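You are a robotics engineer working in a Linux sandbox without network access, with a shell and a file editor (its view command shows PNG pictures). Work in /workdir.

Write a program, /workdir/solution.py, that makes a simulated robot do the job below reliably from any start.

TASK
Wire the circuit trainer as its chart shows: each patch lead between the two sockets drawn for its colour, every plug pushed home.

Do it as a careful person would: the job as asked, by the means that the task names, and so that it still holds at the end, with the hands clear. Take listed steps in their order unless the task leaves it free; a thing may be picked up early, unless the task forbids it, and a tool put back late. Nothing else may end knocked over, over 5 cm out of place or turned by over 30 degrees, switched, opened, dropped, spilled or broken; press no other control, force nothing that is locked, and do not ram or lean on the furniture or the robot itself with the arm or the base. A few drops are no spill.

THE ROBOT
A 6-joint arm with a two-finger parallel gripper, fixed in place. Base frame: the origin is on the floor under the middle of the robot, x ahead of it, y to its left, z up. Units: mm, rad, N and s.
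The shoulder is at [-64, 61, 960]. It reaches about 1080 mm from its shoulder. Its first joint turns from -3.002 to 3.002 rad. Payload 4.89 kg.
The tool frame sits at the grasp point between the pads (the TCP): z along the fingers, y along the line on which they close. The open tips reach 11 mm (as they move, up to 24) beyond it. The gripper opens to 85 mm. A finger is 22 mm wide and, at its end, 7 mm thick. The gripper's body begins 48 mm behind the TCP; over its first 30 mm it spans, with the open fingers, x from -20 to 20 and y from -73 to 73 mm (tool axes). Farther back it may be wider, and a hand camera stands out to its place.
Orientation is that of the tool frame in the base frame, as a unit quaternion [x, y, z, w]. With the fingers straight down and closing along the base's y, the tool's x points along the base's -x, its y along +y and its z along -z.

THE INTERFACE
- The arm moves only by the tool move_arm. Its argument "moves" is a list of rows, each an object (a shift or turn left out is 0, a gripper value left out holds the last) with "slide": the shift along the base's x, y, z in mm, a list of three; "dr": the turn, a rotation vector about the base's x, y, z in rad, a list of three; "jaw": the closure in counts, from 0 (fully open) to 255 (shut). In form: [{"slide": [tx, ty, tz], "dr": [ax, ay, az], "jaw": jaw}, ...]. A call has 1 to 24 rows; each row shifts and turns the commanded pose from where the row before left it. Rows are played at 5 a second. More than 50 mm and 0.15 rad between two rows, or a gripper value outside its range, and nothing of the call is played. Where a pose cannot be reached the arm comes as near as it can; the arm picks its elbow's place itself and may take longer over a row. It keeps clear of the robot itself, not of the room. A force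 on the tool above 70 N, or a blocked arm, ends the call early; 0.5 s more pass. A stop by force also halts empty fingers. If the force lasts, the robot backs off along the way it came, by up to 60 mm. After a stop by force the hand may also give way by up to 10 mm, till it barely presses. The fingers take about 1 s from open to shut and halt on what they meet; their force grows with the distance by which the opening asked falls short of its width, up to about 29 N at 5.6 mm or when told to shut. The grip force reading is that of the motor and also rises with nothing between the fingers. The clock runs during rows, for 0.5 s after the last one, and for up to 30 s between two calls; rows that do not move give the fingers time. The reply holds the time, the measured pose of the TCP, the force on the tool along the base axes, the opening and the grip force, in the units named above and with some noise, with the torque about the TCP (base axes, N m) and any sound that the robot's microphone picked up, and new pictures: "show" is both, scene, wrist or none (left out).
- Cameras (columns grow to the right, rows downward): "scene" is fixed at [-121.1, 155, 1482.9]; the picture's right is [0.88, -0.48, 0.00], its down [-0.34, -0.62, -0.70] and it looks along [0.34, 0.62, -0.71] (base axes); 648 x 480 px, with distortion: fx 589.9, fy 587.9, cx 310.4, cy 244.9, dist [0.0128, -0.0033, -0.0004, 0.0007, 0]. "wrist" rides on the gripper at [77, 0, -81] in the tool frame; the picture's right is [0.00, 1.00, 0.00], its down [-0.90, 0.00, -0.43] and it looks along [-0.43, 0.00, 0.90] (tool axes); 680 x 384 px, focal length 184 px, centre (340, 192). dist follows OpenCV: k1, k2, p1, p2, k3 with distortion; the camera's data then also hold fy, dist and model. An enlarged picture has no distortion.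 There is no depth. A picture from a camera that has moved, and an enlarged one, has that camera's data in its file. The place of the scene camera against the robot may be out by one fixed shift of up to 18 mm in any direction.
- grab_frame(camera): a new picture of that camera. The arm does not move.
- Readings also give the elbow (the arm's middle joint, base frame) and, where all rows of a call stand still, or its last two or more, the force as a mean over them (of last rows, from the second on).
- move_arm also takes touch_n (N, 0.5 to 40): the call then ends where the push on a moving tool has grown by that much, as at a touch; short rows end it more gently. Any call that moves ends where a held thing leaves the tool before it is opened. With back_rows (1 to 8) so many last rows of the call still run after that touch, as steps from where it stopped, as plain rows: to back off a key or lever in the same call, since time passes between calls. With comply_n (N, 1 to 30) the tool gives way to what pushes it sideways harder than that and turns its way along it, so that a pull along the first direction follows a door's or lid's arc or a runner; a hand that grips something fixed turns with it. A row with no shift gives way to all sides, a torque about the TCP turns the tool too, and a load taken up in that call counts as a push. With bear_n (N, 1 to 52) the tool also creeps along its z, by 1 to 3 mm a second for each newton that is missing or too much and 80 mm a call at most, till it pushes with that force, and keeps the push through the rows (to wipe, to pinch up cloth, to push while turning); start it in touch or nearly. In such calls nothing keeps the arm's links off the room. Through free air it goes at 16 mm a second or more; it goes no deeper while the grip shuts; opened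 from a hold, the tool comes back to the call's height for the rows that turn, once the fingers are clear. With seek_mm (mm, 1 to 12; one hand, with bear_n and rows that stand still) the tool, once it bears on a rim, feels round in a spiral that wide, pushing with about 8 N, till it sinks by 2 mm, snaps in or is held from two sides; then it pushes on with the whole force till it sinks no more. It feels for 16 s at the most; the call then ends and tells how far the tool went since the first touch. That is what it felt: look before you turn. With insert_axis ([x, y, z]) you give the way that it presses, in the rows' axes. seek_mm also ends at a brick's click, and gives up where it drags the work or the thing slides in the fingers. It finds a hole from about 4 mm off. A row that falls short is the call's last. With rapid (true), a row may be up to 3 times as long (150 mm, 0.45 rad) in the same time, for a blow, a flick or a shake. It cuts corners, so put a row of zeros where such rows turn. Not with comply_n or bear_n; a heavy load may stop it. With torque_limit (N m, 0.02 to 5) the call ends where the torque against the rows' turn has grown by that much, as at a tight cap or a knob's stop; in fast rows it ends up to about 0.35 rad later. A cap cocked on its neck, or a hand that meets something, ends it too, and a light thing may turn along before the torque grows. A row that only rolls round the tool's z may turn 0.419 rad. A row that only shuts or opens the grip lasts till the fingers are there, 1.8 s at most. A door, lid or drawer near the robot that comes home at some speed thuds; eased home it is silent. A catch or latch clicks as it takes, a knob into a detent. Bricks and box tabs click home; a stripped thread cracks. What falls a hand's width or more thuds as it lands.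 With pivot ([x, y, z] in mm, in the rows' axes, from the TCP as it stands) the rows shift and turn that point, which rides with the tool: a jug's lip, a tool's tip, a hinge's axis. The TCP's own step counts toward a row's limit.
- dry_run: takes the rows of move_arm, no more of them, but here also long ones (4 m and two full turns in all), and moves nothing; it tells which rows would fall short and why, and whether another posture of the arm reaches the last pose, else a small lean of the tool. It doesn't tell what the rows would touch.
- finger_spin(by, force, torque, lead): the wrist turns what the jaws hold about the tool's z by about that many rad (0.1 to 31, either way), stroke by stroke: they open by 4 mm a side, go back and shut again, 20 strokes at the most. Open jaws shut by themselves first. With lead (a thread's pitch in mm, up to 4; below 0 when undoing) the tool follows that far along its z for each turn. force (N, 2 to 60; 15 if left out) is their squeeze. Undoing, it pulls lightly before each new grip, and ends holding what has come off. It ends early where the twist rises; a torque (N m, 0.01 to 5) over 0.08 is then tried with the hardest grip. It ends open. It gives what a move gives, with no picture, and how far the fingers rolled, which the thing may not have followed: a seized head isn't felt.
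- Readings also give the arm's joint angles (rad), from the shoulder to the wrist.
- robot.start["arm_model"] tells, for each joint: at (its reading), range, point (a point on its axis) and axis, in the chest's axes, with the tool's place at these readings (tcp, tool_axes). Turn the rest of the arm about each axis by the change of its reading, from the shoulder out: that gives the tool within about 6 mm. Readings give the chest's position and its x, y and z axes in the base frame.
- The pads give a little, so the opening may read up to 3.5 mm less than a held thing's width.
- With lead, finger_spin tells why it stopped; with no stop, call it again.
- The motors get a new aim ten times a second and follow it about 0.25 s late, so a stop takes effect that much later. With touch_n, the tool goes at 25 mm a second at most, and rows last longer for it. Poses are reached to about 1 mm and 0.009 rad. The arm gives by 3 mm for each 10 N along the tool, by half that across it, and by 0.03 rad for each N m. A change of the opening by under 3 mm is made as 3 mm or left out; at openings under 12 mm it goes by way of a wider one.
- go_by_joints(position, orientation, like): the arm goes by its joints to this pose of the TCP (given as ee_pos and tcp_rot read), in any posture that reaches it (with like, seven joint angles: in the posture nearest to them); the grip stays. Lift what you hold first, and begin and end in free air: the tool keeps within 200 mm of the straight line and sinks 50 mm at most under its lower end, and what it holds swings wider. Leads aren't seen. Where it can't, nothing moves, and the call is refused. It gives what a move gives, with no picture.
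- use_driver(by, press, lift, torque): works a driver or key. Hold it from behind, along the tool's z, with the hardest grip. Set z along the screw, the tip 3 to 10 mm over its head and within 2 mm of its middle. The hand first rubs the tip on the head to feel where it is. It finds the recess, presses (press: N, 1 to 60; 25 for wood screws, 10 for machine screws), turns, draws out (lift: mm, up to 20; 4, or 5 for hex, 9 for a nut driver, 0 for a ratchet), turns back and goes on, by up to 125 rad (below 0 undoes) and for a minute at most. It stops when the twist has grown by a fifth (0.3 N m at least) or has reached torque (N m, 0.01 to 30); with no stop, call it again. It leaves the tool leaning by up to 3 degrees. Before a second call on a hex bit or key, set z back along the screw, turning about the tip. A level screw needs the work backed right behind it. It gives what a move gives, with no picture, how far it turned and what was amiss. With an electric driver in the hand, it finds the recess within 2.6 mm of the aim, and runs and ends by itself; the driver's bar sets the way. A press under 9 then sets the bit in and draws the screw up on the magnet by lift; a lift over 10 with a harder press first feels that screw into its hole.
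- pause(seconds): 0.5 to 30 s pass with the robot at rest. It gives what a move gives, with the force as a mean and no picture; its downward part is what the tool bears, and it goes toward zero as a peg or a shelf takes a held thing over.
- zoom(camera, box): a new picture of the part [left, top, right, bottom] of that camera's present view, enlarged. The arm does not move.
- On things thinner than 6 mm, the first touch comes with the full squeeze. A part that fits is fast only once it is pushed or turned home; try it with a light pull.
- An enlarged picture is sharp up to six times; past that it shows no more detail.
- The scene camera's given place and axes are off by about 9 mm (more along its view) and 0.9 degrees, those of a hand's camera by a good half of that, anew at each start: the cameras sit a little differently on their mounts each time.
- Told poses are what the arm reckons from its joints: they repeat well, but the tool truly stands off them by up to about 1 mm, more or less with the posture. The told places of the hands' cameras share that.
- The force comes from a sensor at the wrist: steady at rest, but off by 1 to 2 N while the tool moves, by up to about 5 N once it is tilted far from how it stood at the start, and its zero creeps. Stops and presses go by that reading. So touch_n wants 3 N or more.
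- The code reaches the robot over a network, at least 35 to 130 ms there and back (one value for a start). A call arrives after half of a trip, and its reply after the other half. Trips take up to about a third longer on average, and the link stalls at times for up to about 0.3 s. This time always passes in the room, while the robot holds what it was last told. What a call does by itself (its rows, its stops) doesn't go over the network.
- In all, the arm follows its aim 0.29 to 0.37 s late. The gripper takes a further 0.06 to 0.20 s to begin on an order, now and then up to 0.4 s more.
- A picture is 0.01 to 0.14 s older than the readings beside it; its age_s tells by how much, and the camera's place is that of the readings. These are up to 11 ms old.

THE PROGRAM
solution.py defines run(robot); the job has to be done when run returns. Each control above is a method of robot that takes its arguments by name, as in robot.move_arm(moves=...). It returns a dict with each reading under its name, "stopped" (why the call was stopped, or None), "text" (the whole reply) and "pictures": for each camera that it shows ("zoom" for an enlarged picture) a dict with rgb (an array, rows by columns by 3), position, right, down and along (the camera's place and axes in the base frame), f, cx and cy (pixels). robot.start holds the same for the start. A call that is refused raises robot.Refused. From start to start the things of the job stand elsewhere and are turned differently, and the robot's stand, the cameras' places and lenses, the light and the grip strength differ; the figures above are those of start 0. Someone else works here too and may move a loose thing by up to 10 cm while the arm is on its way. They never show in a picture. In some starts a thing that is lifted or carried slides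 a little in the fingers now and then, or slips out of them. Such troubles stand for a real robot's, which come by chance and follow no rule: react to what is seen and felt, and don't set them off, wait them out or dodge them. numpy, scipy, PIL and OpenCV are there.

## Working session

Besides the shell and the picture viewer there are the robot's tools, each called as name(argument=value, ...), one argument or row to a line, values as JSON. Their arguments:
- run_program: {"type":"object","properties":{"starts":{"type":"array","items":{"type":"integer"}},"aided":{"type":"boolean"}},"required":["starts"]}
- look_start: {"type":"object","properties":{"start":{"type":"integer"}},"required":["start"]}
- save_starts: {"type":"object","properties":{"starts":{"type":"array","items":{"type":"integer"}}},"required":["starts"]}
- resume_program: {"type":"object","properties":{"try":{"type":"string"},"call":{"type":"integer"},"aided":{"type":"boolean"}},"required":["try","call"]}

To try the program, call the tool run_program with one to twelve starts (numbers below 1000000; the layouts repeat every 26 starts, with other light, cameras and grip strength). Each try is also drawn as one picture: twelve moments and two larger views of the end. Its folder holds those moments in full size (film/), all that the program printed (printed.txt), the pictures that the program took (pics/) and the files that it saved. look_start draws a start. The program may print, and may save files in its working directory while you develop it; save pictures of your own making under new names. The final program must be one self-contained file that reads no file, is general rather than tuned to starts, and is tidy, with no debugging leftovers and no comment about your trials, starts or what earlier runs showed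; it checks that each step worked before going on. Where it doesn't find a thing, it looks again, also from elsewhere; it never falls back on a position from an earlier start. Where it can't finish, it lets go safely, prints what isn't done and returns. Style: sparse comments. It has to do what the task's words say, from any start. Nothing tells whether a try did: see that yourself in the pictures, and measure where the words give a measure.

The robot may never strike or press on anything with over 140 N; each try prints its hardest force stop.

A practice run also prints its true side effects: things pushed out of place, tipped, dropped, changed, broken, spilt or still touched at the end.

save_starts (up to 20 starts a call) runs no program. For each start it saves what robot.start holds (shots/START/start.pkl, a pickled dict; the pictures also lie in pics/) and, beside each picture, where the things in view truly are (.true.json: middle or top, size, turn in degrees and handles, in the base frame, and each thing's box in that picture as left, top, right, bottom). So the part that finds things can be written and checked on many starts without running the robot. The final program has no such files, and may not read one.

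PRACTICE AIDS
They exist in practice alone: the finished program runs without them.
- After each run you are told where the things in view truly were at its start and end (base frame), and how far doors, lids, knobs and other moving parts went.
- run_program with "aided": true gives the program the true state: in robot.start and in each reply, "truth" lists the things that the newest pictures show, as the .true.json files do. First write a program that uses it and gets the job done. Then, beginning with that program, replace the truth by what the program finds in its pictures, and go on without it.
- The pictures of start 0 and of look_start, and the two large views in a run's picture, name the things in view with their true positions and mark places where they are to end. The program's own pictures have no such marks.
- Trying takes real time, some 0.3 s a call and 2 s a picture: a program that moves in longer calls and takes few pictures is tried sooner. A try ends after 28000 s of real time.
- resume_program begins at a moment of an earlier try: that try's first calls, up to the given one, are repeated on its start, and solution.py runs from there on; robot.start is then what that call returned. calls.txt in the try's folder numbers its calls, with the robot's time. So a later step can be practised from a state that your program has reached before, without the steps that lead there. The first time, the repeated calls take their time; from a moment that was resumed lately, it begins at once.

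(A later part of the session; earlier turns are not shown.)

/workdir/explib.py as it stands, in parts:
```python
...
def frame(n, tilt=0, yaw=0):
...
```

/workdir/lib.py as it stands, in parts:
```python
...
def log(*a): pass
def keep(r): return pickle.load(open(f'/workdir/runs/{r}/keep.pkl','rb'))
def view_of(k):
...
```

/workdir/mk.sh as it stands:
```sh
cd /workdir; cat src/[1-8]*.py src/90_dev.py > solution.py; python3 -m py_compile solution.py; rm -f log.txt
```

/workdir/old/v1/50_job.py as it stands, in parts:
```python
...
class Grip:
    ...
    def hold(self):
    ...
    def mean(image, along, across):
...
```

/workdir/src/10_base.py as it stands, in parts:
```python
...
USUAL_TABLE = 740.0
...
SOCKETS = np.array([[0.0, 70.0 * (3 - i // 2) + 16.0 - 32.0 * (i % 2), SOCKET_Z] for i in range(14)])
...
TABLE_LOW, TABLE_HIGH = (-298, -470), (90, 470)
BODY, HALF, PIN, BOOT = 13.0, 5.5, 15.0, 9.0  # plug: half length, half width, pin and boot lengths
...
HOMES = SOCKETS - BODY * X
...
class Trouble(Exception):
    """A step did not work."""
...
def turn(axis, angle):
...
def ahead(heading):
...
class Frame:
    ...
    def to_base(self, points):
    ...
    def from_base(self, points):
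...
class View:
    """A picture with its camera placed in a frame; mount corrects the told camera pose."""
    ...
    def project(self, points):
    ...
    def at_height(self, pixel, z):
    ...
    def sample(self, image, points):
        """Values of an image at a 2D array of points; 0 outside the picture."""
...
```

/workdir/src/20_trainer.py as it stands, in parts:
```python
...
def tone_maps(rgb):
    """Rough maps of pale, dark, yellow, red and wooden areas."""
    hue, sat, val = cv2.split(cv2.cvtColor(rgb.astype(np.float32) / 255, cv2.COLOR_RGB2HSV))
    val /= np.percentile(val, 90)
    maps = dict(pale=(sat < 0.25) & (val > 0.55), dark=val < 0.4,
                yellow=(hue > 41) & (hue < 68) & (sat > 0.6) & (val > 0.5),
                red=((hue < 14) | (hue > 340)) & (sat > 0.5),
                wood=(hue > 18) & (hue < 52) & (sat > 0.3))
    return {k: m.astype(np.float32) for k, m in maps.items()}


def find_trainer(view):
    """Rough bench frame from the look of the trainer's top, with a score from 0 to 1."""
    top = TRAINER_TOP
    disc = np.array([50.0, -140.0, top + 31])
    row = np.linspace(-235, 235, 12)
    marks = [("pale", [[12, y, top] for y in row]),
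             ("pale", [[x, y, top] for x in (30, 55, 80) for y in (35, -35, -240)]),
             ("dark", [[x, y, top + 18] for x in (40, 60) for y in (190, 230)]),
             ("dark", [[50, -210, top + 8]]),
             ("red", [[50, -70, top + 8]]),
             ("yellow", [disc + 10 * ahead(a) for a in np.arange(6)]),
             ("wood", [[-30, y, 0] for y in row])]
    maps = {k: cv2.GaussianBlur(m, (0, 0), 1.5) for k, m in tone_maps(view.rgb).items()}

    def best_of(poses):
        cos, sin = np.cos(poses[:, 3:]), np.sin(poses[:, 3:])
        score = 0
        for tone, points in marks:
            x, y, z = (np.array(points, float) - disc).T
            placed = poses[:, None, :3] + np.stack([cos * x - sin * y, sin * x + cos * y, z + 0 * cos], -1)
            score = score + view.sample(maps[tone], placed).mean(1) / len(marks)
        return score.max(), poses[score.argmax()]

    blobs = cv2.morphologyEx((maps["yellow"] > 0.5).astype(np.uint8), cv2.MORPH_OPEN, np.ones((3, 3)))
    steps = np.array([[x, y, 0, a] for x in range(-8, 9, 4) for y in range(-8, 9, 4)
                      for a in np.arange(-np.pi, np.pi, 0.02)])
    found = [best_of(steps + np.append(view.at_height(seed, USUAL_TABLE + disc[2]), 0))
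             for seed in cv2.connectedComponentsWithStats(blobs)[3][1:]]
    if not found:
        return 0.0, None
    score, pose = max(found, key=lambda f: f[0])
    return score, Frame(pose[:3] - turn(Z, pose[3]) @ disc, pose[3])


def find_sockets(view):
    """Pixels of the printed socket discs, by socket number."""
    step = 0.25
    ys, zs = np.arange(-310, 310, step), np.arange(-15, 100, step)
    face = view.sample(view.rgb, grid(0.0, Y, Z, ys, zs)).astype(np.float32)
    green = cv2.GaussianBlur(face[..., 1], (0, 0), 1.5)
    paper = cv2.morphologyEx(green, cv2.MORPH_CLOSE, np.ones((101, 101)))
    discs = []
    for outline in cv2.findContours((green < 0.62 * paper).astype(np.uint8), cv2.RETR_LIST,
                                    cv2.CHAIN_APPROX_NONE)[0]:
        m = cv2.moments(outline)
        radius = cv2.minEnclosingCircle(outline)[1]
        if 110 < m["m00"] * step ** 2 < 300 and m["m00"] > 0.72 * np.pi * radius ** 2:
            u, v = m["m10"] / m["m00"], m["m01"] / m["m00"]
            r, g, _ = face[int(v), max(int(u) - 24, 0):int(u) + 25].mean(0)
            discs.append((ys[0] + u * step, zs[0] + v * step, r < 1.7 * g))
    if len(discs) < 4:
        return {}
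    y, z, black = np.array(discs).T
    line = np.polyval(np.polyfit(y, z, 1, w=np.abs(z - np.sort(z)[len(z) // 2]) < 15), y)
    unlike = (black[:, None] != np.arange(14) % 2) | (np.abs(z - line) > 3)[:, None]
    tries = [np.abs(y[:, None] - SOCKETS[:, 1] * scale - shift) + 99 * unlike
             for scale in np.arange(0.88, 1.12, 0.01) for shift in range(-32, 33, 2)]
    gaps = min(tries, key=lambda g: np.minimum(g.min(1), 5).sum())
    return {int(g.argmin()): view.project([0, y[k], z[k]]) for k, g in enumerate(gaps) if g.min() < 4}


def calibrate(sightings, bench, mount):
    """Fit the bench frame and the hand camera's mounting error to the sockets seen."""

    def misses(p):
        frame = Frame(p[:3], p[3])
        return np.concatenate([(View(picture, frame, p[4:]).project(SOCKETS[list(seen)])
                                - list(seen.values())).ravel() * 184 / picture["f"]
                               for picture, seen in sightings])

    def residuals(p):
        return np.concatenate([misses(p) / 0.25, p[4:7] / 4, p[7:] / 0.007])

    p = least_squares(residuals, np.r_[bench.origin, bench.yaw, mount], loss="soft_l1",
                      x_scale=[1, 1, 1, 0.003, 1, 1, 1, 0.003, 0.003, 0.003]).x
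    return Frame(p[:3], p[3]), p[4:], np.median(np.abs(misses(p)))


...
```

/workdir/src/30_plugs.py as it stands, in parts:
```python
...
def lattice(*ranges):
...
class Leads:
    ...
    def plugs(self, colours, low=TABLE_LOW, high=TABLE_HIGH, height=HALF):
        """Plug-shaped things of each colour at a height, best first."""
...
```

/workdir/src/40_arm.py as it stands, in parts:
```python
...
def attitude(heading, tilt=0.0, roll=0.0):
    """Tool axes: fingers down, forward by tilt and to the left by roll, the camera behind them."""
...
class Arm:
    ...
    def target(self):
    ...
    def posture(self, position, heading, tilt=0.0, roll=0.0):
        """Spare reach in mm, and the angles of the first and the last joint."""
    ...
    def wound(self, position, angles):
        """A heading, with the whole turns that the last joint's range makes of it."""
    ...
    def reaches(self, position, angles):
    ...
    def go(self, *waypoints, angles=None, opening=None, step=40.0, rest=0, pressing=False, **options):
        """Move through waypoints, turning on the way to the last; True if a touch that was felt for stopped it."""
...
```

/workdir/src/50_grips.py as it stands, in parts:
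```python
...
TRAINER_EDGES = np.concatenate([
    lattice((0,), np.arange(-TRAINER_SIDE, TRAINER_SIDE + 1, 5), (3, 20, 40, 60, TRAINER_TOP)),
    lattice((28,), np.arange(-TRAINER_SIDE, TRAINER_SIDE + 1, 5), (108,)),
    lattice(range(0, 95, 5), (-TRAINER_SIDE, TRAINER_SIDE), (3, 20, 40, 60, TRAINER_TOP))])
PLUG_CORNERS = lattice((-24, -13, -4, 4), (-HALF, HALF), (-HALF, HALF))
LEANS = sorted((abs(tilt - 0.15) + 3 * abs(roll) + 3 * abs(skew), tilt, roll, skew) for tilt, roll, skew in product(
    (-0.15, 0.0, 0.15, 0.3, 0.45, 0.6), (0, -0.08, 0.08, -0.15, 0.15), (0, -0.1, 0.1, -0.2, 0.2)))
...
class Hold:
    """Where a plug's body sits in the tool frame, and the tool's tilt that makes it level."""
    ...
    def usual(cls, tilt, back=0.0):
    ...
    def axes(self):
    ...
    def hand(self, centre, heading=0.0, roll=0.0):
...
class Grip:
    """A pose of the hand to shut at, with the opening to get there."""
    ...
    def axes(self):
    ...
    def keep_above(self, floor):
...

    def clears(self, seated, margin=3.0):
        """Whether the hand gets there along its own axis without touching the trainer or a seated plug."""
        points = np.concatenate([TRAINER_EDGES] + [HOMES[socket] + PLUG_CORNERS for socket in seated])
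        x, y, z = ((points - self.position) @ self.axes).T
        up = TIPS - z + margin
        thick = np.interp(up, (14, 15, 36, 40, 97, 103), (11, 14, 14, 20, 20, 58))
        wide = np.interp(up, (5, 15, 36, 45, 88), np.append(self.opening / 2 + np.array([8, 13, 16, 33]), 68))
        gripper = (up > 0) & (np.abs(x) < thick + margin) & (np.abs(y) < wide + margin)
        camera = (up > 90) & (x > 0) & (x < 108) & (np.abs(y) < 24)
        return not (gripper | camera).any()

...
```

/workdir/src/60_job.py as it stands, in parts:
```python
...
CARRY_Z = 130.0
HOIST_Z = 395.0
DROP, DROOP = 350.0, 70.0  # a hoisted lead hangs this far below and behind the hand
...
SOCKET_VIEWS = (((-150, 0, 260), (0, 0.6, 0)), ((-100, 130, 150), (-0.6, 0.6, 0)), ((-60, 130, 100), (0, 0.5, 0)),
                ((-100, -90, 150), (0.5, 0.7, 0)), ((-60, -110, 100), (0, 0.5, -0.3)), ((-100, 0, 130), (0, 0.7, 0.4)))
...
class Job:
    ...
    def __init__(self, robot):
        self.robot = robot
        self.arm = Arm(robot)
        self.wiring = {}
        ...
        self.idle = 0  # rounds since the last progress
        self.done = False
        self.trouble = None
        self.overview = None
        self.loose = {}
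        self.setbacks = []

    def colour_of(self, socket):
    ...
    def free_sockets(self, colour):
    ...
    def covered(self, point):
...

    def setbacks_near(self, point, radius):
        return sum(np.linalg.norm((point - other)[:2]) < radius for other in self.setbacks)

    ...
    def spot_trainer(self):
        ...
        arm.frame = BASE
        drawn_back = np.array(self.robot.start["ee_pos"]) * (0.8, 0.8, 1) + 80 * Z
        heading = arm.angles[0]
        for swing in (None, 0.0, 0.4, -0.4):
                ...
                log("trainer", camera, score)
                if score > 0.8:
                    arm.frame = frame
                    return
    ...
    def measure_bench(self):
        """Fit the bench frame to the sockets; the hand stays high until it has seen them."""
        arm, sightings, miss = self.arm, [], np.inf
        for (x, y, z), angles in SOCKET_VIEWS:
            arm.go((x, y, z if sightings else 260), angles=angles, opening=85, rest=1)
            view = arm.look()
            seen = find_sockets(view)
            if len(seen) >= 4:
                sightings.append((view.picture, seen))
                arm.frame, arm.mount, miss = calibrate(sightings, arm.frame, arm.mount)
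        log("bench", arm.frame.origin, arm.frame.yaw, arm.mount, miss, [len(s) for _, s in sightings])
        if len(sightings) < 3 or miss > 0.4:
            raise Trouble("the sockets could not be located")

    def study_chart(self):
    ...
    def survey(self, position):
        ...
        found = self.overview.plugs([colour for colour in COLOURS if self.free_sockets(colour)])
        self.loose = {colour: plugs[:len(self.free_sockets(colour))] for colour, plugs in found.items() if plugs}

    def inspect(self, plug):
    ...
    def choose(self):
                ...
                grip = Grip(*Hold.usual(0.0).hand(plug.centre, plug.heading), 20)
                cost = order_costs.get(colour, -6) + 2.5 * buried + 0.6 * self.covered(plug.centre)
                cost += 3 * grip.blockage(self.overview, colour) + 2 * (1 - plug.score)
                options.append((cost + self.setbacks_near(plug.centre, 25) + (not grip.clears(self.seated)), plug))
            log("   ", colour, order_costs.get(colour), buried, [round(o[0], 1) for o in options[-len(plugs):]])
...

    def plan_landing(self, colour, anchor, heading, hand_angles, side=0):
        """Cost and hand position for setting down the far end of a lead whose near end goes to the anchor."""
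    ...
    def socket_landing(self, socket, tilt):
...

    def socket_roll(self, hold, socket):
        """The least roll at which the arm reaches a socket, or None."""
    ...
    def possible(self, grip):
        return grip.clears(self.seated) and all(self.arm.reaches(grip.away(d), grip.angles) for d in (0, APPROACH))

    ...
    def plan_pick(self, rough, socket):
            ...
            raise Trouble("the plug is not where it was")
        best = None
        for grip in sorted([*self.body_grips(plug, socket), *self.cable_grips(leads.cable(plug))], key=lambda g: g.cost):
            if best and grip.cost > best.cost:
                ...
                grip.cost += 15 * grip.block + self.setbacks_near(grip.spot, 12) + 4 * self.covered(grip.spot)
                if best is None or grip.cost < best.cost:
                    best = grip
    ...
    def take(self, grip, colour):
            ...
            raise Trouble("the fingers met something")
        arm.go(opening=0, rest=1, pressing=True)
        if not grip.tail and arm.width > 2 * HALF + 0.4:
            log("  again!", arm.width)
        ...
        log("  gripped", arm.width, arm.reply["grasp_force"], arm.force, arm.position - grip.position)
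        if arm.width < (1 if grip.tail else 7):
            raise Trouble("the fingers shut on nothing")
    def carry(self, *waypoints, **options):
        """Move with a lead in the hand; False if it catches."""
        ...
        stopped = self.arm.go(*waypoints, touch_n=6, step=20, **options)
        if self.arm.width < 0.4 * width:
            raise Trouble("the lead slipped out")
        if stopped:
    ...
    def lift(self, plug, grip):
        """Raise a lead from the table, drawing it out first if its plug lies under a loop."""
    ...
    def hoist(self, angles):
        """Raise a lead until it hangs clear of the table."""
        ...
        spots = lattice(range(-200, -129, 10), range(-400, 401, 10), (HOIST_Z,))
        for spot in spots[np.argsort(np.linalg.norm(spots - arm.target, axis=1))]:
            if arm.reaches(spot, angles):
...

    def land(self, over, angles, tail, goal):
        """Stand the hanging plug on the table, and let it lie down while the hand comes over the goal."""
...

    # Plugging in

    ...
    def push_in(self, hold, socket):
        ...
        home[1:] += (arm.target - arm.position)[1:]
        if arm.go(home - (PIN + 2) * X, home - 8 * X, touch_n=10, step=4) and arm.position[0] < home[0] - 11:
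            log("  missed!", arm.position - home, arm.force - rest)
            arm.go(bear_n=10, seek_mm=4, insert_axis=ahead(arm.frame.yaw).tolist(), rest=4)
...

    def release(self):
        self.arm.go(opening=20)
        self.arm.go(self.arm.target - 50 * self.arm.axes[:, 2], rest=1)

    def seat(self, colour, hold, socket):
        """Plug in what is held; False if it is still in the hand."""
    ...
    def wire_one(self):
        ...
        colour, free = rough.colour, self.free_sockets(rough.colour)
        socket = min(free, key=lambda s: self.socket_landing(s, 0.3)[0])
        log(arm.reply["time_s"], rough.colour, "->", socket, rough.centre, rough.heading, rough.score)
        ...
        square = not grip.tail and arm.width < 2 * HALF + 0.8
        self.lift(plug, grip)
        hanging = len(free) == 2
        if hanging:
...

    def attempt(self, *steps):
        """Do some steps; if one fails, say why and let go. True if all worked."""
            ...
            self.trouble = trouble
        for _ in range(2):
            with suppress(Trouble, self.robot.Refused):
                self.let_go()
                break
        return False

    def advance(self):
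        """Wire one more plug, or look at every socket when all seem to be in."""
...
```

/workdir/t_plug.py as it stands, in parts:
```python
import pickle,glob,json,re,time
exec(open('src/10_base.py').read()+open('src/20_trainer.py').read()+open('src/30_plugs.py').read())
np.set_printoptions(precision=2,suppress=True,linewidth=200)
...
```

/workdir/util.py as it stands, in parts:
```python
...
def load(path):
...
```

View /workdir/view/a.png

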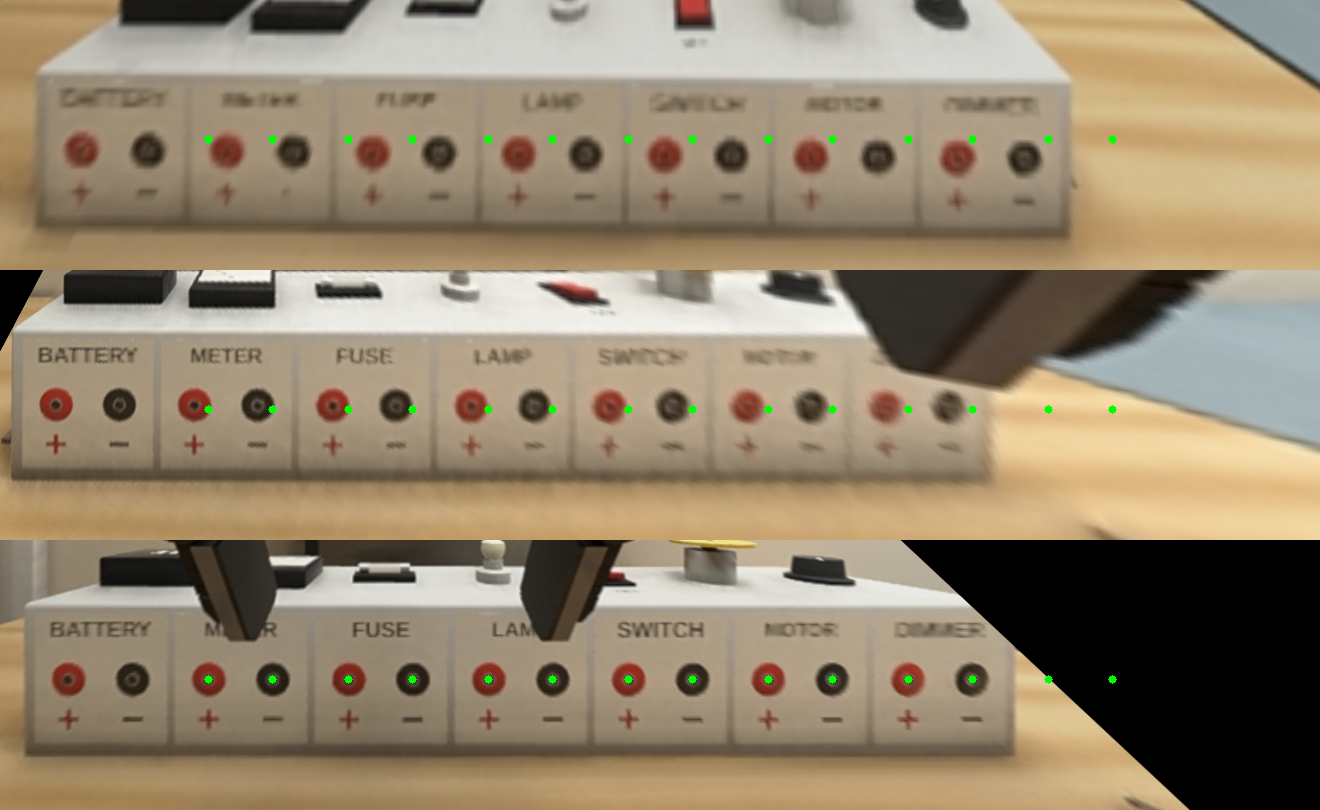

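```bash
cd /workdir && python3 - <<'E'
p='src/20_trainer.py'; s=open(p).read()
s=s.replace("yellow=(hue > 41) & (hue < 68) & (sat > 0.6) & (val > 0.5),","yellow=(hue < 68) & (val > 0.5) & ((hue > 41) & (sat > 0.6) | (hue > 51) & (sat > 0.35)),")
s=s.replace("    disc = np.array([50.0, -140.0, top + 31])\n","    disc, switch = np.array([[50.0, -140.0, top + 31], [50.0, -70.0, top + 8]])\n")
s=s.replace('("red", [[50, -70, top + 8]]),','("red", [switch]),')
a=s.index("    def best_of(poses):"); b=s.index("def find_sockets")
s=s[:a]+'''    steps = np.array([[x, y, 0, a] for x in range(-8, 9, 4) for y in range(-8, 9, 4)
                      for a in np.arange(-np.pi, np.pi, 0.02)])

    def best_about(pivot, pixel):
        poses = steps + np.append(view.at_height(pixel, USUAL_TABLE + pivot[2]), 0)
        cos, sin = np.cos(poses[:, 3:]), np.sin(poses[:, 3:])
        score = 0
        for tone, points in marks:
            x, y, z = (np.array(points, float) - pivot).T
            placed = poses[:, None, :3] + np.stack([cos * x - sin * y, sin * x + cos * y, z + 0 * cos], -1)
            score = score + view.sample(maps[tone], placed).mean(1) / len(marks)
        pose = poses[score.argmax()]
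        return score.max(), Frame(pose[:3] - turn(Z, pose[3]) @ pivot, pose[3])

    found = [(0.0, None)]
    for tone, pivot in (("yellow", disc), ("red", switch)):
        blobs = cv2.morphologyEx((maps[tone] > 0.5).astype(np.uint8), cv2.MORPH_OPEN, np.ones((3, 3)))
        found += [best_about(pivot, pixel) for pixel in cv2.connectedComponentsWithStats(blobs)[3][1:]]
    return max(found, key=lambda f: f[0])


'''+s[b:]
s=s.replace("ys, zs = np.arange(-310, 310, step), np.arange(-15, 100, step)","ys, zs = np.arange(-390, 390, step), np.arange(-40, 120, step)")
a=s.index("    y, z, black = np.array(discs).T"); b=s.index("def calibrate")
s=s[:a]+'''    y, z, black = np.array(discs).T
    in_line = max((np.abs(z - z[k] - slope * (y - y[k])) < 3 for k in range(len(y))
                   for slope in np.arange(-0.1, 0.1, 0.005)), key=np.sum)
    unlike = (black[:, None] != np.arange(14) % 2) | ~in_line[:, None]
    tries = [(np.abs(y[:, None] - SOCKETS[:, 1] * scale - shift) + 99 * unlike, abs(shift) / 30)
             for scale in np.arange(0.8, 1.25, 0.01) for shift in range(-110, 111, 2)]
    gaps, _ = min(tries, key=lambda t: np.minimum(t[0].min(1), 5).sum() + t[1])
    return {int(g.argmin()): view.project([0, y[k], z[k]]) for k, g in enumerate(gaps) if g.min() < 4}


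'''+s[b:]
open(p,'w').write(s)

p='src/60_job.py'; s=open(p).read()
s=s.replace('''        drawn_back = np.array(self.robot.start["ee_pos"]) * (0.8, 0.8, 1) + 80 * Z
''','''        x, y, z = self.robot.start["ee_pos"]
        drawn_back = 400 * ahead(np.arctan2(y, x)) + (z + 80) * Z
''').replace("if score > 0.8:\n                    arm.frame = frame","if score > 0.75:\n                    arm.frame = frame")
s=s.replace('''the hand stays high until it has seen them."""''','''the hand stays high until it has seen the whole row."""''')
s=s.replace('''        for (x, y, z), angles in SOCKET_VIEWS:
''','''        for (x, y, z), angles in 2 * SOCKET_VIEWS:
''')
s=s.replace('''            if len(seen) >= 4:
                sightings.append((view.picture, seen))
                arm.frame, arm.mount, miss = calibrate(sightings, arm.frame, arm.mount)
        log("bench", arm.frame.origin, arm.frame.yaw, arm.mount, miss, [len(s) for _, s in sightings])
        if len(sightings) < 3 or miss > 0.4:
            raise Trouble("the sockets could not be located")
''','''            log("sockets", len(seen))
            if (len(seen) >= 4) if sightings else {0, len(SOCKETS) - 1} <= set(seen):
                sightings.append((view.picture, seen))
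                arm.frame, arm.mount, miss = calibrate(sightings, arm.frame, arm.mount)
            if len(sightings) == len(SOCKET_VIEWS):
                break
        log("bench", arm.frame.origin, arm.frame.yaw, arm.mount, miss, [len(s) for _, s in sightings])
        if len(sightings) < 3 or miss > 0.4:
            raise Trouble("the sockets could not be located")
''')
open(p,'w').write(s)
E
cat > t8.py <<'E'
from lib import *
import os
rng=np.random.default_rng(0)
bad=0;n=0;T=0
for i in sorted(map(int,os.listdir('shots'))):
    d=pickle.load(open(f'shots/{i}/start.pkl','rb')); p=d['pictures']['scene']
    t=time.time(); s0,f0=find_trainer(View(p)); T=max(T,time.time()-t); o=[round(float(s0),2)]; flag=s0<0.85
    for gain in (0.6,1.35):
        q=dict(p); q['rgb']=np.clip(p['rgb']*gain*rng.uniform(0.93,1.07,3),0,255).astype(np.uint8)
        s,f=find_trainer(View(q)); e=np.linalg.norm(f.origin-f0.origin); o.append((round(float(s),2),round(e))); flag|=(s<0.8)|(e>15)
    if flag: print(i,o)
print(T)
E
python3 t8.py
cat > t9.py <<'E'
from lib import *
rng=np.random.default_rng(0)
for r in sorted(glob.glob('runs/01[247]_*')):
    r=r[5:]
    if r.endswith('47'): continue
    K=keep(r); good=Frame(*K[7]['frame'])
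    if r=='017_start50': good=Frame(good.to_base([0,70,0]),good.yaw)
    print(r,'rough error',good.from_base(K[0]['frame'][0]).round(),end=' ')
    o=[]
    for k in range(10):
        e=np.r_[rng.uniform(-1,1,2)*(50,90),0] if k else good.from_base(K[0]['frame'][0])
        kk=dict(K[0]); kk['frame']=(good.to_base(e),good.yaw+rng.normal()*0.02)
        v=view_of(kk); s=find_sockets(v)
        kk['frame']=(good.origin,good.yaw); kk['mount']=K[7]['mount']; w=view_of(kk)
        err=max([np.abs(w.project(SOCKETS[i])-px).max() for i,px in s.items()]+[0])
        o.append(f"{len(s)}{'!' if err>2 else ''}")
    print(*o,'|',[len(find_sockets(view_of(k))) for k in K[1:6]])
E
python3 t9.py
```

```text
15 [0.99, (0.71, 6), (0.99, 3)]
47 [0.89, (0.89, 0), (0.8, 21)]
0.4268488883972168
012_start1 rough error [-22.   2.  -0.] 14 14 14 12 9! 14 14 14 14 12! | [11, 13, 13, 10, 14]
012_start2 rough error [ 6. 15. -0.] 14 14 13 14 13 14 13 12! 14 8 | [12, 13, 13, 10, 14]
012_start23 rough error [-17.  23.  -0.] 14 14 11! 14 14 14 12! 12! 14 14 | [13, 13, 14, 10, 14]
012_start4 rough error [-17. -18.   0.] 14 12 14 14 10 14 14 14 0 0 | [12, 13, 13, 10, 14]
012_start5 rough error [ -5. -24.  -0.] 14 12 14 14 14 14 13 14 14 9 | [14, 13, 14, 10, 14]
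014_start1 rough error [-22.   2.  -0.] 14 14 14 14 14 14 14 14 14 14 | [11, 13, 13, 10, 14]
014_start5 rough error [ -5. -24.  -1.] 11 14 14 10! 14 14 14 14 12! 14 | [14, 13, 14, 10, 14]
017_start26 rough error [-29.   7.   0.] 13 14 14 14 14 14 12 14 14 14 | [14, 13, 14, 10, 14]
017_start28 rough error [-17. -26.   0.] 14 8 14 14 10 13 14 13 0 14 | [11, 13, 13, 9, 14]
017_start33 rough error [-6. -9.  0.] 14 14 14 14 14 14 14 10! 12 14 | [13, 13, 14, 11, 14]
017_start36 rough error [-22.  -1.  -0.] 14 12! 14 14 14 14 14 12! 14 10! | [12, 13, 13, 10, 14]
017_start39 rough error [ -5. -13.  -1.] 14 14 14 12 14 0 9 14 14 14 | [10, 13, 12, 10, 14]
017_start49 rough error [-11. -22.   0.] 13 14 13 14 14 14 13 11! 13 14 | [14, 13, 14, 10, 14]
017_start50 rough error [ -2. -51.   1.] 14 11! 14 14 14 12! 13 13 13 14 | [12, 14, 13, 7, 14]
```

```bash
cd /workdir && cat > t10.py <<'E'
from lib import *
import inspect
src=open('src/20_trainer.py').read(); a=src.index('def find_sockets'); b=src.index('def calibrate')
exec(src[a:b].replace("    return {int(g","    print(np.c_[y,z,black,in_line,gaps.min(1)][np.argsort(y)].T)\n    return {int(g"))
for r,i in (('014_start5',0),('014_start1',1),('017_start39',1)):
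    print(sorted(find_sockets(view_of(keep(r)[i]))))
E
python3 t10.py
```

```text
[[-193.98 -163.6  -127.08  -96.38  -59.67  -28.54    8.68   40.11   77.57  109.29  147.13  179.28  217.7   249.91]
 [  49.08   48.62   48.04   47.35   46.91   46.21   45.79   45.04   44.53   43.9    43.31   42.49   42.09   41.48]
 [   1.      0.      1.      0.      1.      0.      1.      0.      1.      0.      1.      0.      1.      0.  ]
 [   1.      1.      1.      1.      1.      1.      1.      1.      1.      1.      1.      1.      1.      1.  ]
 [   1.5     0.52    0.2     0.86    1.39    1.62    1.64    1.57    1.35    0.99    0.39    0.4     1.58    2.43]]
[0, 1, 2, 3, 4, 5, 6, 7, 8, 9, 10, 11, 12, 13]
[[-217.91 -186.07  -79.88  -48.13  -10.63   20.98   58.53   90.14  127.69  159.31  196.86  228.49]
 [  42.71   42.31   42.51   42.36   42.46   42.4    42.52   42.4    42.52   42.38   42.5    42.39]
 [   1.      1.      1.      0.      1.      0.      1.      0.      1.      0.      1.      0.  ]
 [   1.      1.      1.      1.      1.      1.      1.      1.      1.      1.      1.      1.  ]
 [   2.43   29.41    1.6     1.21    0.95    0.7     0.39    0.14    0.17    0.43    0.74    1.01]]
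[0, 1, 2, 3, 4, 5, 6, 7, 8, 9, 13]
[[-82.47 -50.4  -12.81  19.05  56.76  88.59 126.37 158.22 195.95 227.83]
 [ 41.51  41.18  41.39  41.25  41.17  41.22  41.24  41.12  41.24  41.09]
 [  1.     0.     1.     0.     1.     0.     1.     0.     1.     0.  ]
 [  1.     1.     1.     1.     1.     1.     1.     1.     1.     1.  ]
 [  1.33   0.94   0.97   0.79   0.7    0.55   0.39   0.22   0.11   0.09]]
[0, 1, 2, 3, 4, 5, 6, 7, 8, 9]
```

```bash
cd /workdir && python3 - <<'E'
p='src/20_trainer.py'; s=open(p).read()
a=s.index("    maps = dict(pale="); b=s.index("    return {k: m.astype")
s=s[:a]+'''    warm = (hue > 18) & (hue < 52)
    tinted = sat > np.clip(0.6 * np.percentile(sat[val > 0.55], 80), 0.2, 0.36)
    maps = dict(pale=~tinted & (val > 0.55), dark=val < 0.4, wood=warm & tinted,
                yellow=(hue < 68) & (val > 0.5) & ((hue > 41) & (sat > 0.6) | (hue > 51) & (sat > 0.35)),
                red=((hue < 14) | (hue > 340)) & (sat > 0.5))
'''+s[b:]
s=s.replace("    warm = (hue > 18) & (hue < 52)\n","").replace("wood=warm & tinted","wood=(hue > 18) & (hue < 52) & tinted")
open(p,'w').write(s)
p='src/60_job.py'; s=open(p).read()
s=s.replace('''            if (len(seen) >= 4) if sightings else {0, len(SOCKETS) - 1} <= set(seen):
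                sightings.append((view.picture, seen))
                arm.frame, arm.mount, miss = calibrate(sightings, arm.frame, arm.mount)
''','''            if len(seen) >= 4:
                arm.frame, arm.mount, miss = calibrate(sightings + [(view.picture, seen)], arm.frame, arm.mount)
                if sightings or {0, len(SOCKETS) - 1} <= set(seen):
                    sightings.append((view.picture, seen))
''')
open(p,'w').write(s)
E
sed -i 's/flag=s0<0.85/flag=s0<0.93/; s/(s<0.8)/(s<0.85)/' t8.py; python3 t8.py; python3 - <<'E'
from lib import *
from PIL import Image
def pic(path):
    j=json.load(open(path+'.json')); p={k:(np.array(v) if isinstance(v,list) else v) for k,v in j.items()}; p['rgb']=np.array(Image.open(path+'.png').convert('RGB')); return p
for f in sorted(glob.glob('runs/017_start47/pics/0[01]*.png')):
    s,fr=find_trainer(View(pic(f[:-4]))); print(f[-14:],round(float(s),2),fr and fr.origin.round(),end='; ')
print()
import os
print([(round(float(s),2), round(np.linalg.norm(f.origin-g.origin)) if f else None) for i in range(100,140) for d in [pickle.load(open(f'shots/{i}/start.pkl','rb'))] for (s,f),(_,g) in [(find_trainer(View(d['pictures']['wrist'])),find_trainer(View(d['pictures']['scene'])))]])
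E
```

```text
2 [0.98, (0.84, 0), (0.97, 0)]
4 [0.95, (0.83, 4), (0.84, 3)]
23 [0.97, (0.82, 7), (0.96, 2)]
47 [0.89, (0.89, 0), (0.81, 21)]
111 [0.99, (0.99, 7), (0.81, 8)]
121 [0.98, (0.84, 1), (0.99, 3)]
0.38849878311157227
/000_scene.png 0.89 [552. 545. 740.]; /000_wrist.png 0.62 [508. 816. 740.]; /001_scene.png 0.89 [552. 544. 740.]; /002_wrist.png 0.62 [508. 816. 740.]; /004_scene.png 0.94 [552. 543. 740.]; /005_wrist.png 0.68 [549. 545. 740.]; /007_scene.png 0.94 [552. 543. 740.]; /008_wrist.png 0.68 [549. 545. 740.]; /010_scene.png 0.94 [552. 543. 740.]; /011_wrist.png 0.74 [540. 550. 740.]; /014_scene.png 0.94 [552. 543. 740.]; /015_wrist.png 0.73 [539. 551. 740.]; /017_scene.png 0.94 [552. 543. 740.]; /018_wrist.png 0.82 [539. 547. 740.]; 
[(0.86, 13), (0.82, 13), (0.71, 24), (0.89, 33), (0.93, 27), (0.84, 35), (0.82, 18), (0.68, 28), (0.82, 11), (0.93, 19), (0.67, 263), (0.83, 17), (0.96, 35), (0.84, 19), (0.88, 31), (0.82, 19), (0.85, 18), (0.48, 64), (0.42, 261), (0.4, 277), (0.47, 1352), (0.8, 21), (0.73, 39), (0.54, 283), (0.95, 18), (0.78, 38), (0.52, 252), (0.86, 8), (0.96, 23), (0.72, 36), (0.45, 271), (0.53, 233), (0.73, 51), (0.46, 1309), (0.93, 17), (0.92, 15), (0.68, 34), (0.9, 2), (0.57, 653), (0.69, 30)]
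```

```bash
cd /workdir && sh lg.sh 017_start49 545 546 | tail -14; python3 - <<'E'
p='src/50_grips.py'; s=open(p).read()
s=s.replace('''    def clears(self, seated, margin=3.0):
        """Whether the hand gets there along its own axis without touching the trainer or a seated plug."""
        points = np.concatenate([TRAINER_EDGES] + [HOMES[socket] + PLUG_CORNERS for socket in seated])
''','''    def clears(self, points, margin=3.0):
        """Whether the hand gets there along its own axis without touching any of the points."""
''')
s=s.replace('''LEANS = sorted''','''PLUG_TOP = np.concatenate([lattice((-12, -4, 4, 12), (-4, 4), (HALF,)), lattice((17, 22, 27), (0,), (2,))])
LEANS = sorted''')
open(p,'w').write(s)

p='src/60_job.py'; s=open(p).read()
def rep(a,b):
    global s
    assert s.count(a)==1,(a,s.count(a))
    s=s.replace(a,b)
rep('''    def setbacks_near(self''','''    def fixtures(self):
        return np.concatenate([TRAINER_EDGES] + [HOMES[socket] + PLUG_CORNERS for socket in self.seated])

    def setbacks_near(self''')
rep("(not grip.clears(self.seated))","(not grip.clears(self.fixtures()))")
rep("return grip.clears(self.seated) and","return grip.clears(self.fixtures()) and")
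rep('''        self.loose = {colour: plugs[:len(self.free_sockets(colour))] for colour, plugs in found.items() if plugs}
''','''        for plugs in found.values():
            plugs.sort(key=lambda plug: 0.15 * self.setbacks_near(plug.centre, 25) - plug.score)
        self.loose = {colour: plugs[:len(self.free_sockets(colour))] for colour, plugs in found.items() if plugs}
''')
rep("2.5 * buried + 0.6 * self.covered(plug.centre)","2.5 * buried + 3 * self.covered(plug.centre)")
rep('''        best = None
        for grip in sorted(''','''        others = [other.centre + PLUG_TOP @ other.axes.T for plugs in self.loose.values() for other in plugs
                  if np.linalg.norm((other.centre - plug.centre)[:2]) > 8 and other is not rough]
        best = None
        for grip in sorted(''')
rep('''                if best is None or grip.cost < best.cost:''','''                grip.cost += 1.5 * any(not grip.clears(points, 0.5) for points in others)
                if best is None or grip.cost < best.cost:''')
rep('''        arm.go(opening=0, rest=1, pressing=True)
        if not grip.tail''','''        self.holding = True
        arm.go(opening=0, rest=1, pressing=True)
        if not grip.tail''')
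rep("(1 if grip.tail else 7)","(0.5 if grip.tail else 7)")
rep('''        if self.arm.width < 0.4 * width:
''','''        if self.arm.width < 7 < width or "left the tool" in str(self.arm.reply["stopped"]):
''')
rep('''        for spot in spots[np.argsort(np.linalg.norm(spots - arm.target, axis=1))]:''',
    '''        for spot in spots[np.argsort(np.linalg.norm(spots - (-130, *arm.target[1:]), axis=1))]:''')
a=s.index("    def land(self"); b=s.index("    # Plugging in")
s=s[:a]+'''    def land(self, hold, socket):
        """Stand the hanging plug on the table, and let it lie down while the hand comes before the socket."""
        arm, angles = self.arm, (0, hold.tilt, 0)
        spot = self.plan_landing(socket, hold.tilt)[1]
        log("  land at", spot)
        if spot is not None:
            arm.go((spot[0] + DROOP, spot[1], HOIST_Z), angles=angles, step=20, rest=8)
            arm.go((*arm.target[:2], DROP + 5), step=15)
        far_end = arm.target * (1, 1, 0) - DROOP * X
        arm.go((-100, SOCKETS[socket, 1], CARRY_Z), angles=angles, step=15)
        return far_end

    def lay_down(self, plug, grip, far_end):
        """Put a lead down again so that its plug lies free and points away from the other end."""
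        arm, tail = self.arm, max(grip.tail, 70)
        here = arm.target
        side = np.sign(here[1] - far_end[1])
        places = lattice(range(-250, -109, 14), here[1] + np.arange(-150, 151, 15), np.linspace(-1.5, 1.5, 9))
        costs = 20 * self.clutter(plug.colour, places) + np.linalg.norm(places[:, :2] - here[:2], axis=1) / 200
        costs += 0.3 * np.abs(places[:, 2] - 1.2 * side)
        for k, (x, y, heading) in enumerate(places):
            line = (x, y, 0) + np.outer((25, 0, -tail), ahead(heading))
            costs[k] += 3 * any(self.covered(point + 20 * X) for point in line) + self.setbacks_near(line[1], 30)
            costs[k] += 5 * (np.linalg.norm(line[2] - far_end) > 310 - tail)
            costs[k] += 9 * (line[2, 0] < TABLE_LOW[0] + 15 or np.abs(line[:, 1]).max() > TABLE_HIGH[1] - 60)
        for x, y, heading in places[np.argsort(costs)]:
            angles = (heading + grip.swing, grip.angles[1] + plug.pitch * (not grip.tail), 0)
            spot = (x, y, HALF) - grip.tail * ahead(heading)
            goal = Grip(spot + attitude(*angles) @ grip.axes.T @ (grip.position - grip.spot), angles, 23).keep_above(3)
            if self.possible(goal):
                log("  lay down at", x, y, heading, "from", here, far_end)
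                if self.carry((*goal.position[:2], CARRY_Z), angles=angles):
                    self.carry(goal.position)
                break
        self.let_go()

    def let_go(self):
        """Lower what may be held, open, and lift the hand clear."""
        arm = self.arm
        x, y, z = arm.target
        if self.holding and z > 45 and (x < -60 or z > 100):
            arm.go((np.clip(x, -250, -110), y, z), (np.clip(x, -250, -110), y, 35), touch_n=5, step=20)
        self.holding = False
        arm.go(opening=max(arm.width, 20) + 3)
        arm.go(arm.target - max(CARRY_Z - arm.target[2], 0) * arm.axes[:, 2])

'''+s[b:]
a=s.index("    def plan_landing(self"); b=s.index("    def socket_roll(self")
s=s[:a]+'''    def plan_landing(self, socket, tilt):
        """Cost and place for setting down the far end of a lead whose near end goes to a socket."""
        arm, colour = self.arm, self.colour_of(socket)
        side = np.sign(SOCKETS[self.wiring[colour], 1].mean() - SOCKETS[socket, 1])
        places = []
        for length, angle, way in product((170, 200, 230, 260), np.arange(0.35, 1.4, 0.1), (1, -1)):
            spot = SOCKETS[socket] - 50 * X - length * ahead(-way * angle)
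            if -262 < spot[0] < -130 and not self.covered(spot + 25 * X):
                cost = abs(length - 215) / 150 + 0.3 * abs(angle - 0.7) + 0.7 * (way != side)
                places.append((*spot[:2], way * (2.05 - 0.3 * angle), cost))
        best = (np.inf, None)
        for (x, y, lie, cost), clutter in zip(places, self.clutter(colour, [p[:3] for p in places]) if places else ()):
            position, angles = Hold.usual(0.3).hand(np.array([x, y, HALF]), lie)
            cost += 15 * clutter + (abs(arm.wound(position, angles) - arm.wound(position, (0, 0, 0))) > np.pi)
            reached = arm.reaches((x + DROOP, y, HOIST_Z), (0, tilt, 0)) and arm.posture(position, *angles)[0] > 30
            if cost < best[0] and reached:
                best = (cost, (x, y))
        return best

'''+s[b:]
rep("self.socket_landing(s, 0.3)[0]","self.plan_landing(s, 0.3)[0]")
a=s.index("        self.lift(plug, grip)\n"); b=s.index("    def attempt(self")
s=s[:a]+'''        far_end = self.far_end(rough)
        self.lift(plug, grip)
        if square and hold.fit_to_push and self.socket_roll(hold, socket) is not None:
            if len(free) == 2:
                self.hoist((0, max(grip.angles[1], 0), 0))
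                far_end = self.land(hold, socket)
            if self.seat(colour, hold, socket):
                self.setbacks.pop()
                return
            self.carry((min(arm.target[0], -70), arm.target[1], CARRY_Z))
        log("  laying down!")
        self.lay_down(plug, grip, far_end)

'''+s[b:]
rep('''    def fixtures(self):''','''    def far_end(self, plug):
        """Where the other plug of a lead is, as far as is known."""
        ends = [HOMES[socket] for socket in self.wiring[plug.colour] if socket in self.seated]
        ends += [other.centre for other in self.loose[plug.colour] if other is not plug]
        return (ends + [plug.centre])[0]

    def fixtures(self):''')
rep('''    def release(self):
''','''    def release(self):
        self.holding = False
''')
rep("        self.done = False\n","        self.done = False\n        self.holding = False\n")
open(p,'w').write(s)
E
sh mk.sh; grep -n "def lift" -A12 src/60_job.py
```

```text
 in hand [0.08 0.3 0.66] -0.28 1.16 #109-110
 missed! [-11.7 -0.56 0.88] [-0.78 -0.92 0.5 ] 
 STOP it sank and bears again, or is held from two sides 
 sought [-3.87 0.08 1.98] [-6.4 -1.15 1.51] it sank and bears again, or is held from two sides 
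 entered [-3.87 0. 0. ] [-6.4 -1.15 1.51] 
 pushed [-3.02 0.14 0.1 ] [-30.5 -2.89 6.72] 
 held gap 2.75 #111
 seated 4.75 ! #112
 check 2 5.25 #113
 pushed [ 0.03 -0.15 0.45] [-24.1 -2.51 5.06] 
 check 2 -0.25 #114
 yellow 0.0 False [1.8, 1.4] #115-116
 blue 2.0 False [3.3, 5.0] 
 purple None False [-5.9] 
305:    def lift(self, plug, grip):
306-        """Raise a lead from the table, drawing it out first if its plug lies under a loop."""
307-        point = grip.away(50)
308-        waypoints = [point]
309-        if grip.tail and self.covered(plug.centre):
310-            point = point - grip.tail * ahead(grip.angles[0] - grip.swing)
311-            point[0] = max(point[0], TABLE_LOW[0] + 30)
312-            waypoints.append(point)
313-        if not self.carry(*waypoints, (np.clip(point[0] + 20, -230, -70), point[1], CARRY_Z)):
314-            raise Trouble("the lead is caught")
315-
316-    def hoist(self, angles):
317-        """Raise a lead until it hangs clear of the table."""
```

```bash
cd /workdir && grep -h -A2 "missed!" runs/01[47]_*/log.txt | grep -v -E "STOP|--" | cut -c1-70 | paste - - ; python3 - <<'E'
p='src/60_job.py'; s=open(p).read()
def rep(a,b):
    global s
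    assert s.count(a)==1,(a,s.count(a))
    s=s.replace(a,b)
rep("np.clip(point[0] + 20, -230, -70), point[1], CARRY_Z","np.clip(point[0] + 20, -250, -70), point[1], CARRY_Z")
rep('''        if arm.go(home - (PIN + 2) * X, home - 8 * X, touch_n=10, step=4) and arm.position[0] < home[0] - 11:
''','''        for _ in range(2):
            blocked = arm.go(home - 8 * X, touch_n=10, step=4) and arm.position[0] < home[0] - 11
            if not blocked:
                break
            log("  blocked", arm.position - home, arm.force - rest)
        if blocked:
''')
open(p,'w').write(s)
E
grep -n "def push_in" -A32 src/60_job.py
```

```text
 missed! [-13.64 -0.19 0.07] [-0.14 -0.57 -0.4 ]	 sought [-5.58 -0.06 1.47] [-5.93 -0.59 1.41] stopped in row 5: it san
 missed! [-11.31 -0.07 0.75] [-0.78 -0.07 0.9 ]	 sought [-4.53 -0.08 1.85] [-6.98 -0.42 1.47] stopped in row 5: it san
 missed! [-14.05 -0.22 0.03] [-0.78 0.35 -0.4 ]	 sought [-4.5 -0.15 1.33] [-5.51 1.4 1.29] stopped in row 5: it sank a
 missed! [-14.18 -0.26 -0.04] [-0.3 -0.2 0.1]	 sought [-3.98 -0.15 1.66] [-6.28 0.87 1.96] stopped in row 5: it sank
 missed! [-13.14 0.34 0.75] [ 1.4 -0.3 0.3]	 sought [-4.44 -0.05 1.75] [-4.63 -0.07 1.49] stopped in row 5: it san
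 missed! [-12.34 0.61 1.4 ] [ 0.57 -0.57 0.3 ]	 sought [-4.42 0.46 2.1 ] [-4.66 0.38 2.13] stopped in row 5: it sank 
 missed! [-12.32 0.04 0.97] [ 0.78 2.19 -0.2 ]	 sought [-5.53 0.47 1.47] [-5.88 1.68 1.88] stopped in row 5: it sank 
 missed! [-15.44 -0.61 0.68] [-0.42 -0. -0.1 ]	 sought [-6.46 -0.54 3.68] [-5.53 0.48 0.48] stopped in row 5: it sank
 missed! [-13.16 0.37 0.3 ] [0.78 0.35 0.3 ]	 sought [-4.6 0.58 1.1 ] [-4.41 0.3 0.65] stopped in row 5: it sank an
 missed! [-13.52 -0.15 -0.07] [0.14 0. 0.5 ]	 sought [-4.18 -0.57 1.53] [-4.9 0.98 1.39] stopped in row 5: it sank 
 missed! [-11.72 -0.56 0.88] [-0.78 -0.92 0.5 ]	 sought [-3.87 0.08 1.98] [-6.4 -1.15 1.51] stopped in row 5: it sank 
 missed! [-13.39 0.68 1.23] [-0.14 0.71 2.3 ]	 sought [-5.12 0.61 2.33] [-5.54 0.41 2.16] stopped in row 5: it sank 
408:    def push_in(self, hold, socket):
409-        """True if the pin went into the socket far enough to stay."""
410-        arm = self.arm
411-        home, angles = hold.hand(HOMES[socket], 0, self.socket_roll(hold, socket))
412-        arm.go(home - (PIN + 9) * X, angles=angles, rest=1)
413-        arm.go(home - (PIN + 3) * X, step=3, rest=1, touch_n=9)
414-        rest = arm.force
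415-        home[1:] += (arm.target - arm.position)[1:]
416-        for _ in range(2):
417-            blocked = arm.go(home - 8 * X, touch_n=10, step=4) and arm.position[0] < home[0] - 11
418-            if not blocked:
419-                break
420-            log("  blocked", arm.position - home, arm.force - rest)
421-        if blocked:
422-            log("  missed!", arm.position - home, arm.force - rest)
423-            arm.go(bear_n=10, seek_mm=4, insert_axis=ahead(arm.frame.yaw).tolist(), rest=4)
424-            log("  sought", arm.position - home, arm.force - rest, arm.reply["stopped"])
425-            home[1:] = arm.position[1:]
426-        log("  entered", arm.position - home, arm.force - rest)
427-        if arm.position[0] > home[0] - 12:
428-            self.press(home)
429-            gap = self.gap(socket)
430-            log("  held gap", gap)
431-            if gap < LOOSE_GAP:
432-                return True
433-        arm.go(home - (PIN + 14) * X, step=8, rest=1)
434-        return False
435-
436-    def release(self):
437-        self.holding = False
438-        self.arm.go(opening=20)
439-        self.arm.go(self.arm.target - 50 * self.arm.axes[:, 2], rest=1)
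440-
```

```bash
cd /workdir && sed -i 's/home, angles = hold.hand(HOMES\[socket\], 0, self.socket_roll(hold, socket))/home, angles = hold.hand(HOMES[socket] + 0.5 * Z, 0, self.socket_roll(hold, socket))/' src/60_job.py && sh mk.sh && python3 -m pyflakes solution.py 2>/dev/null | head
```

```text
(no output)
```

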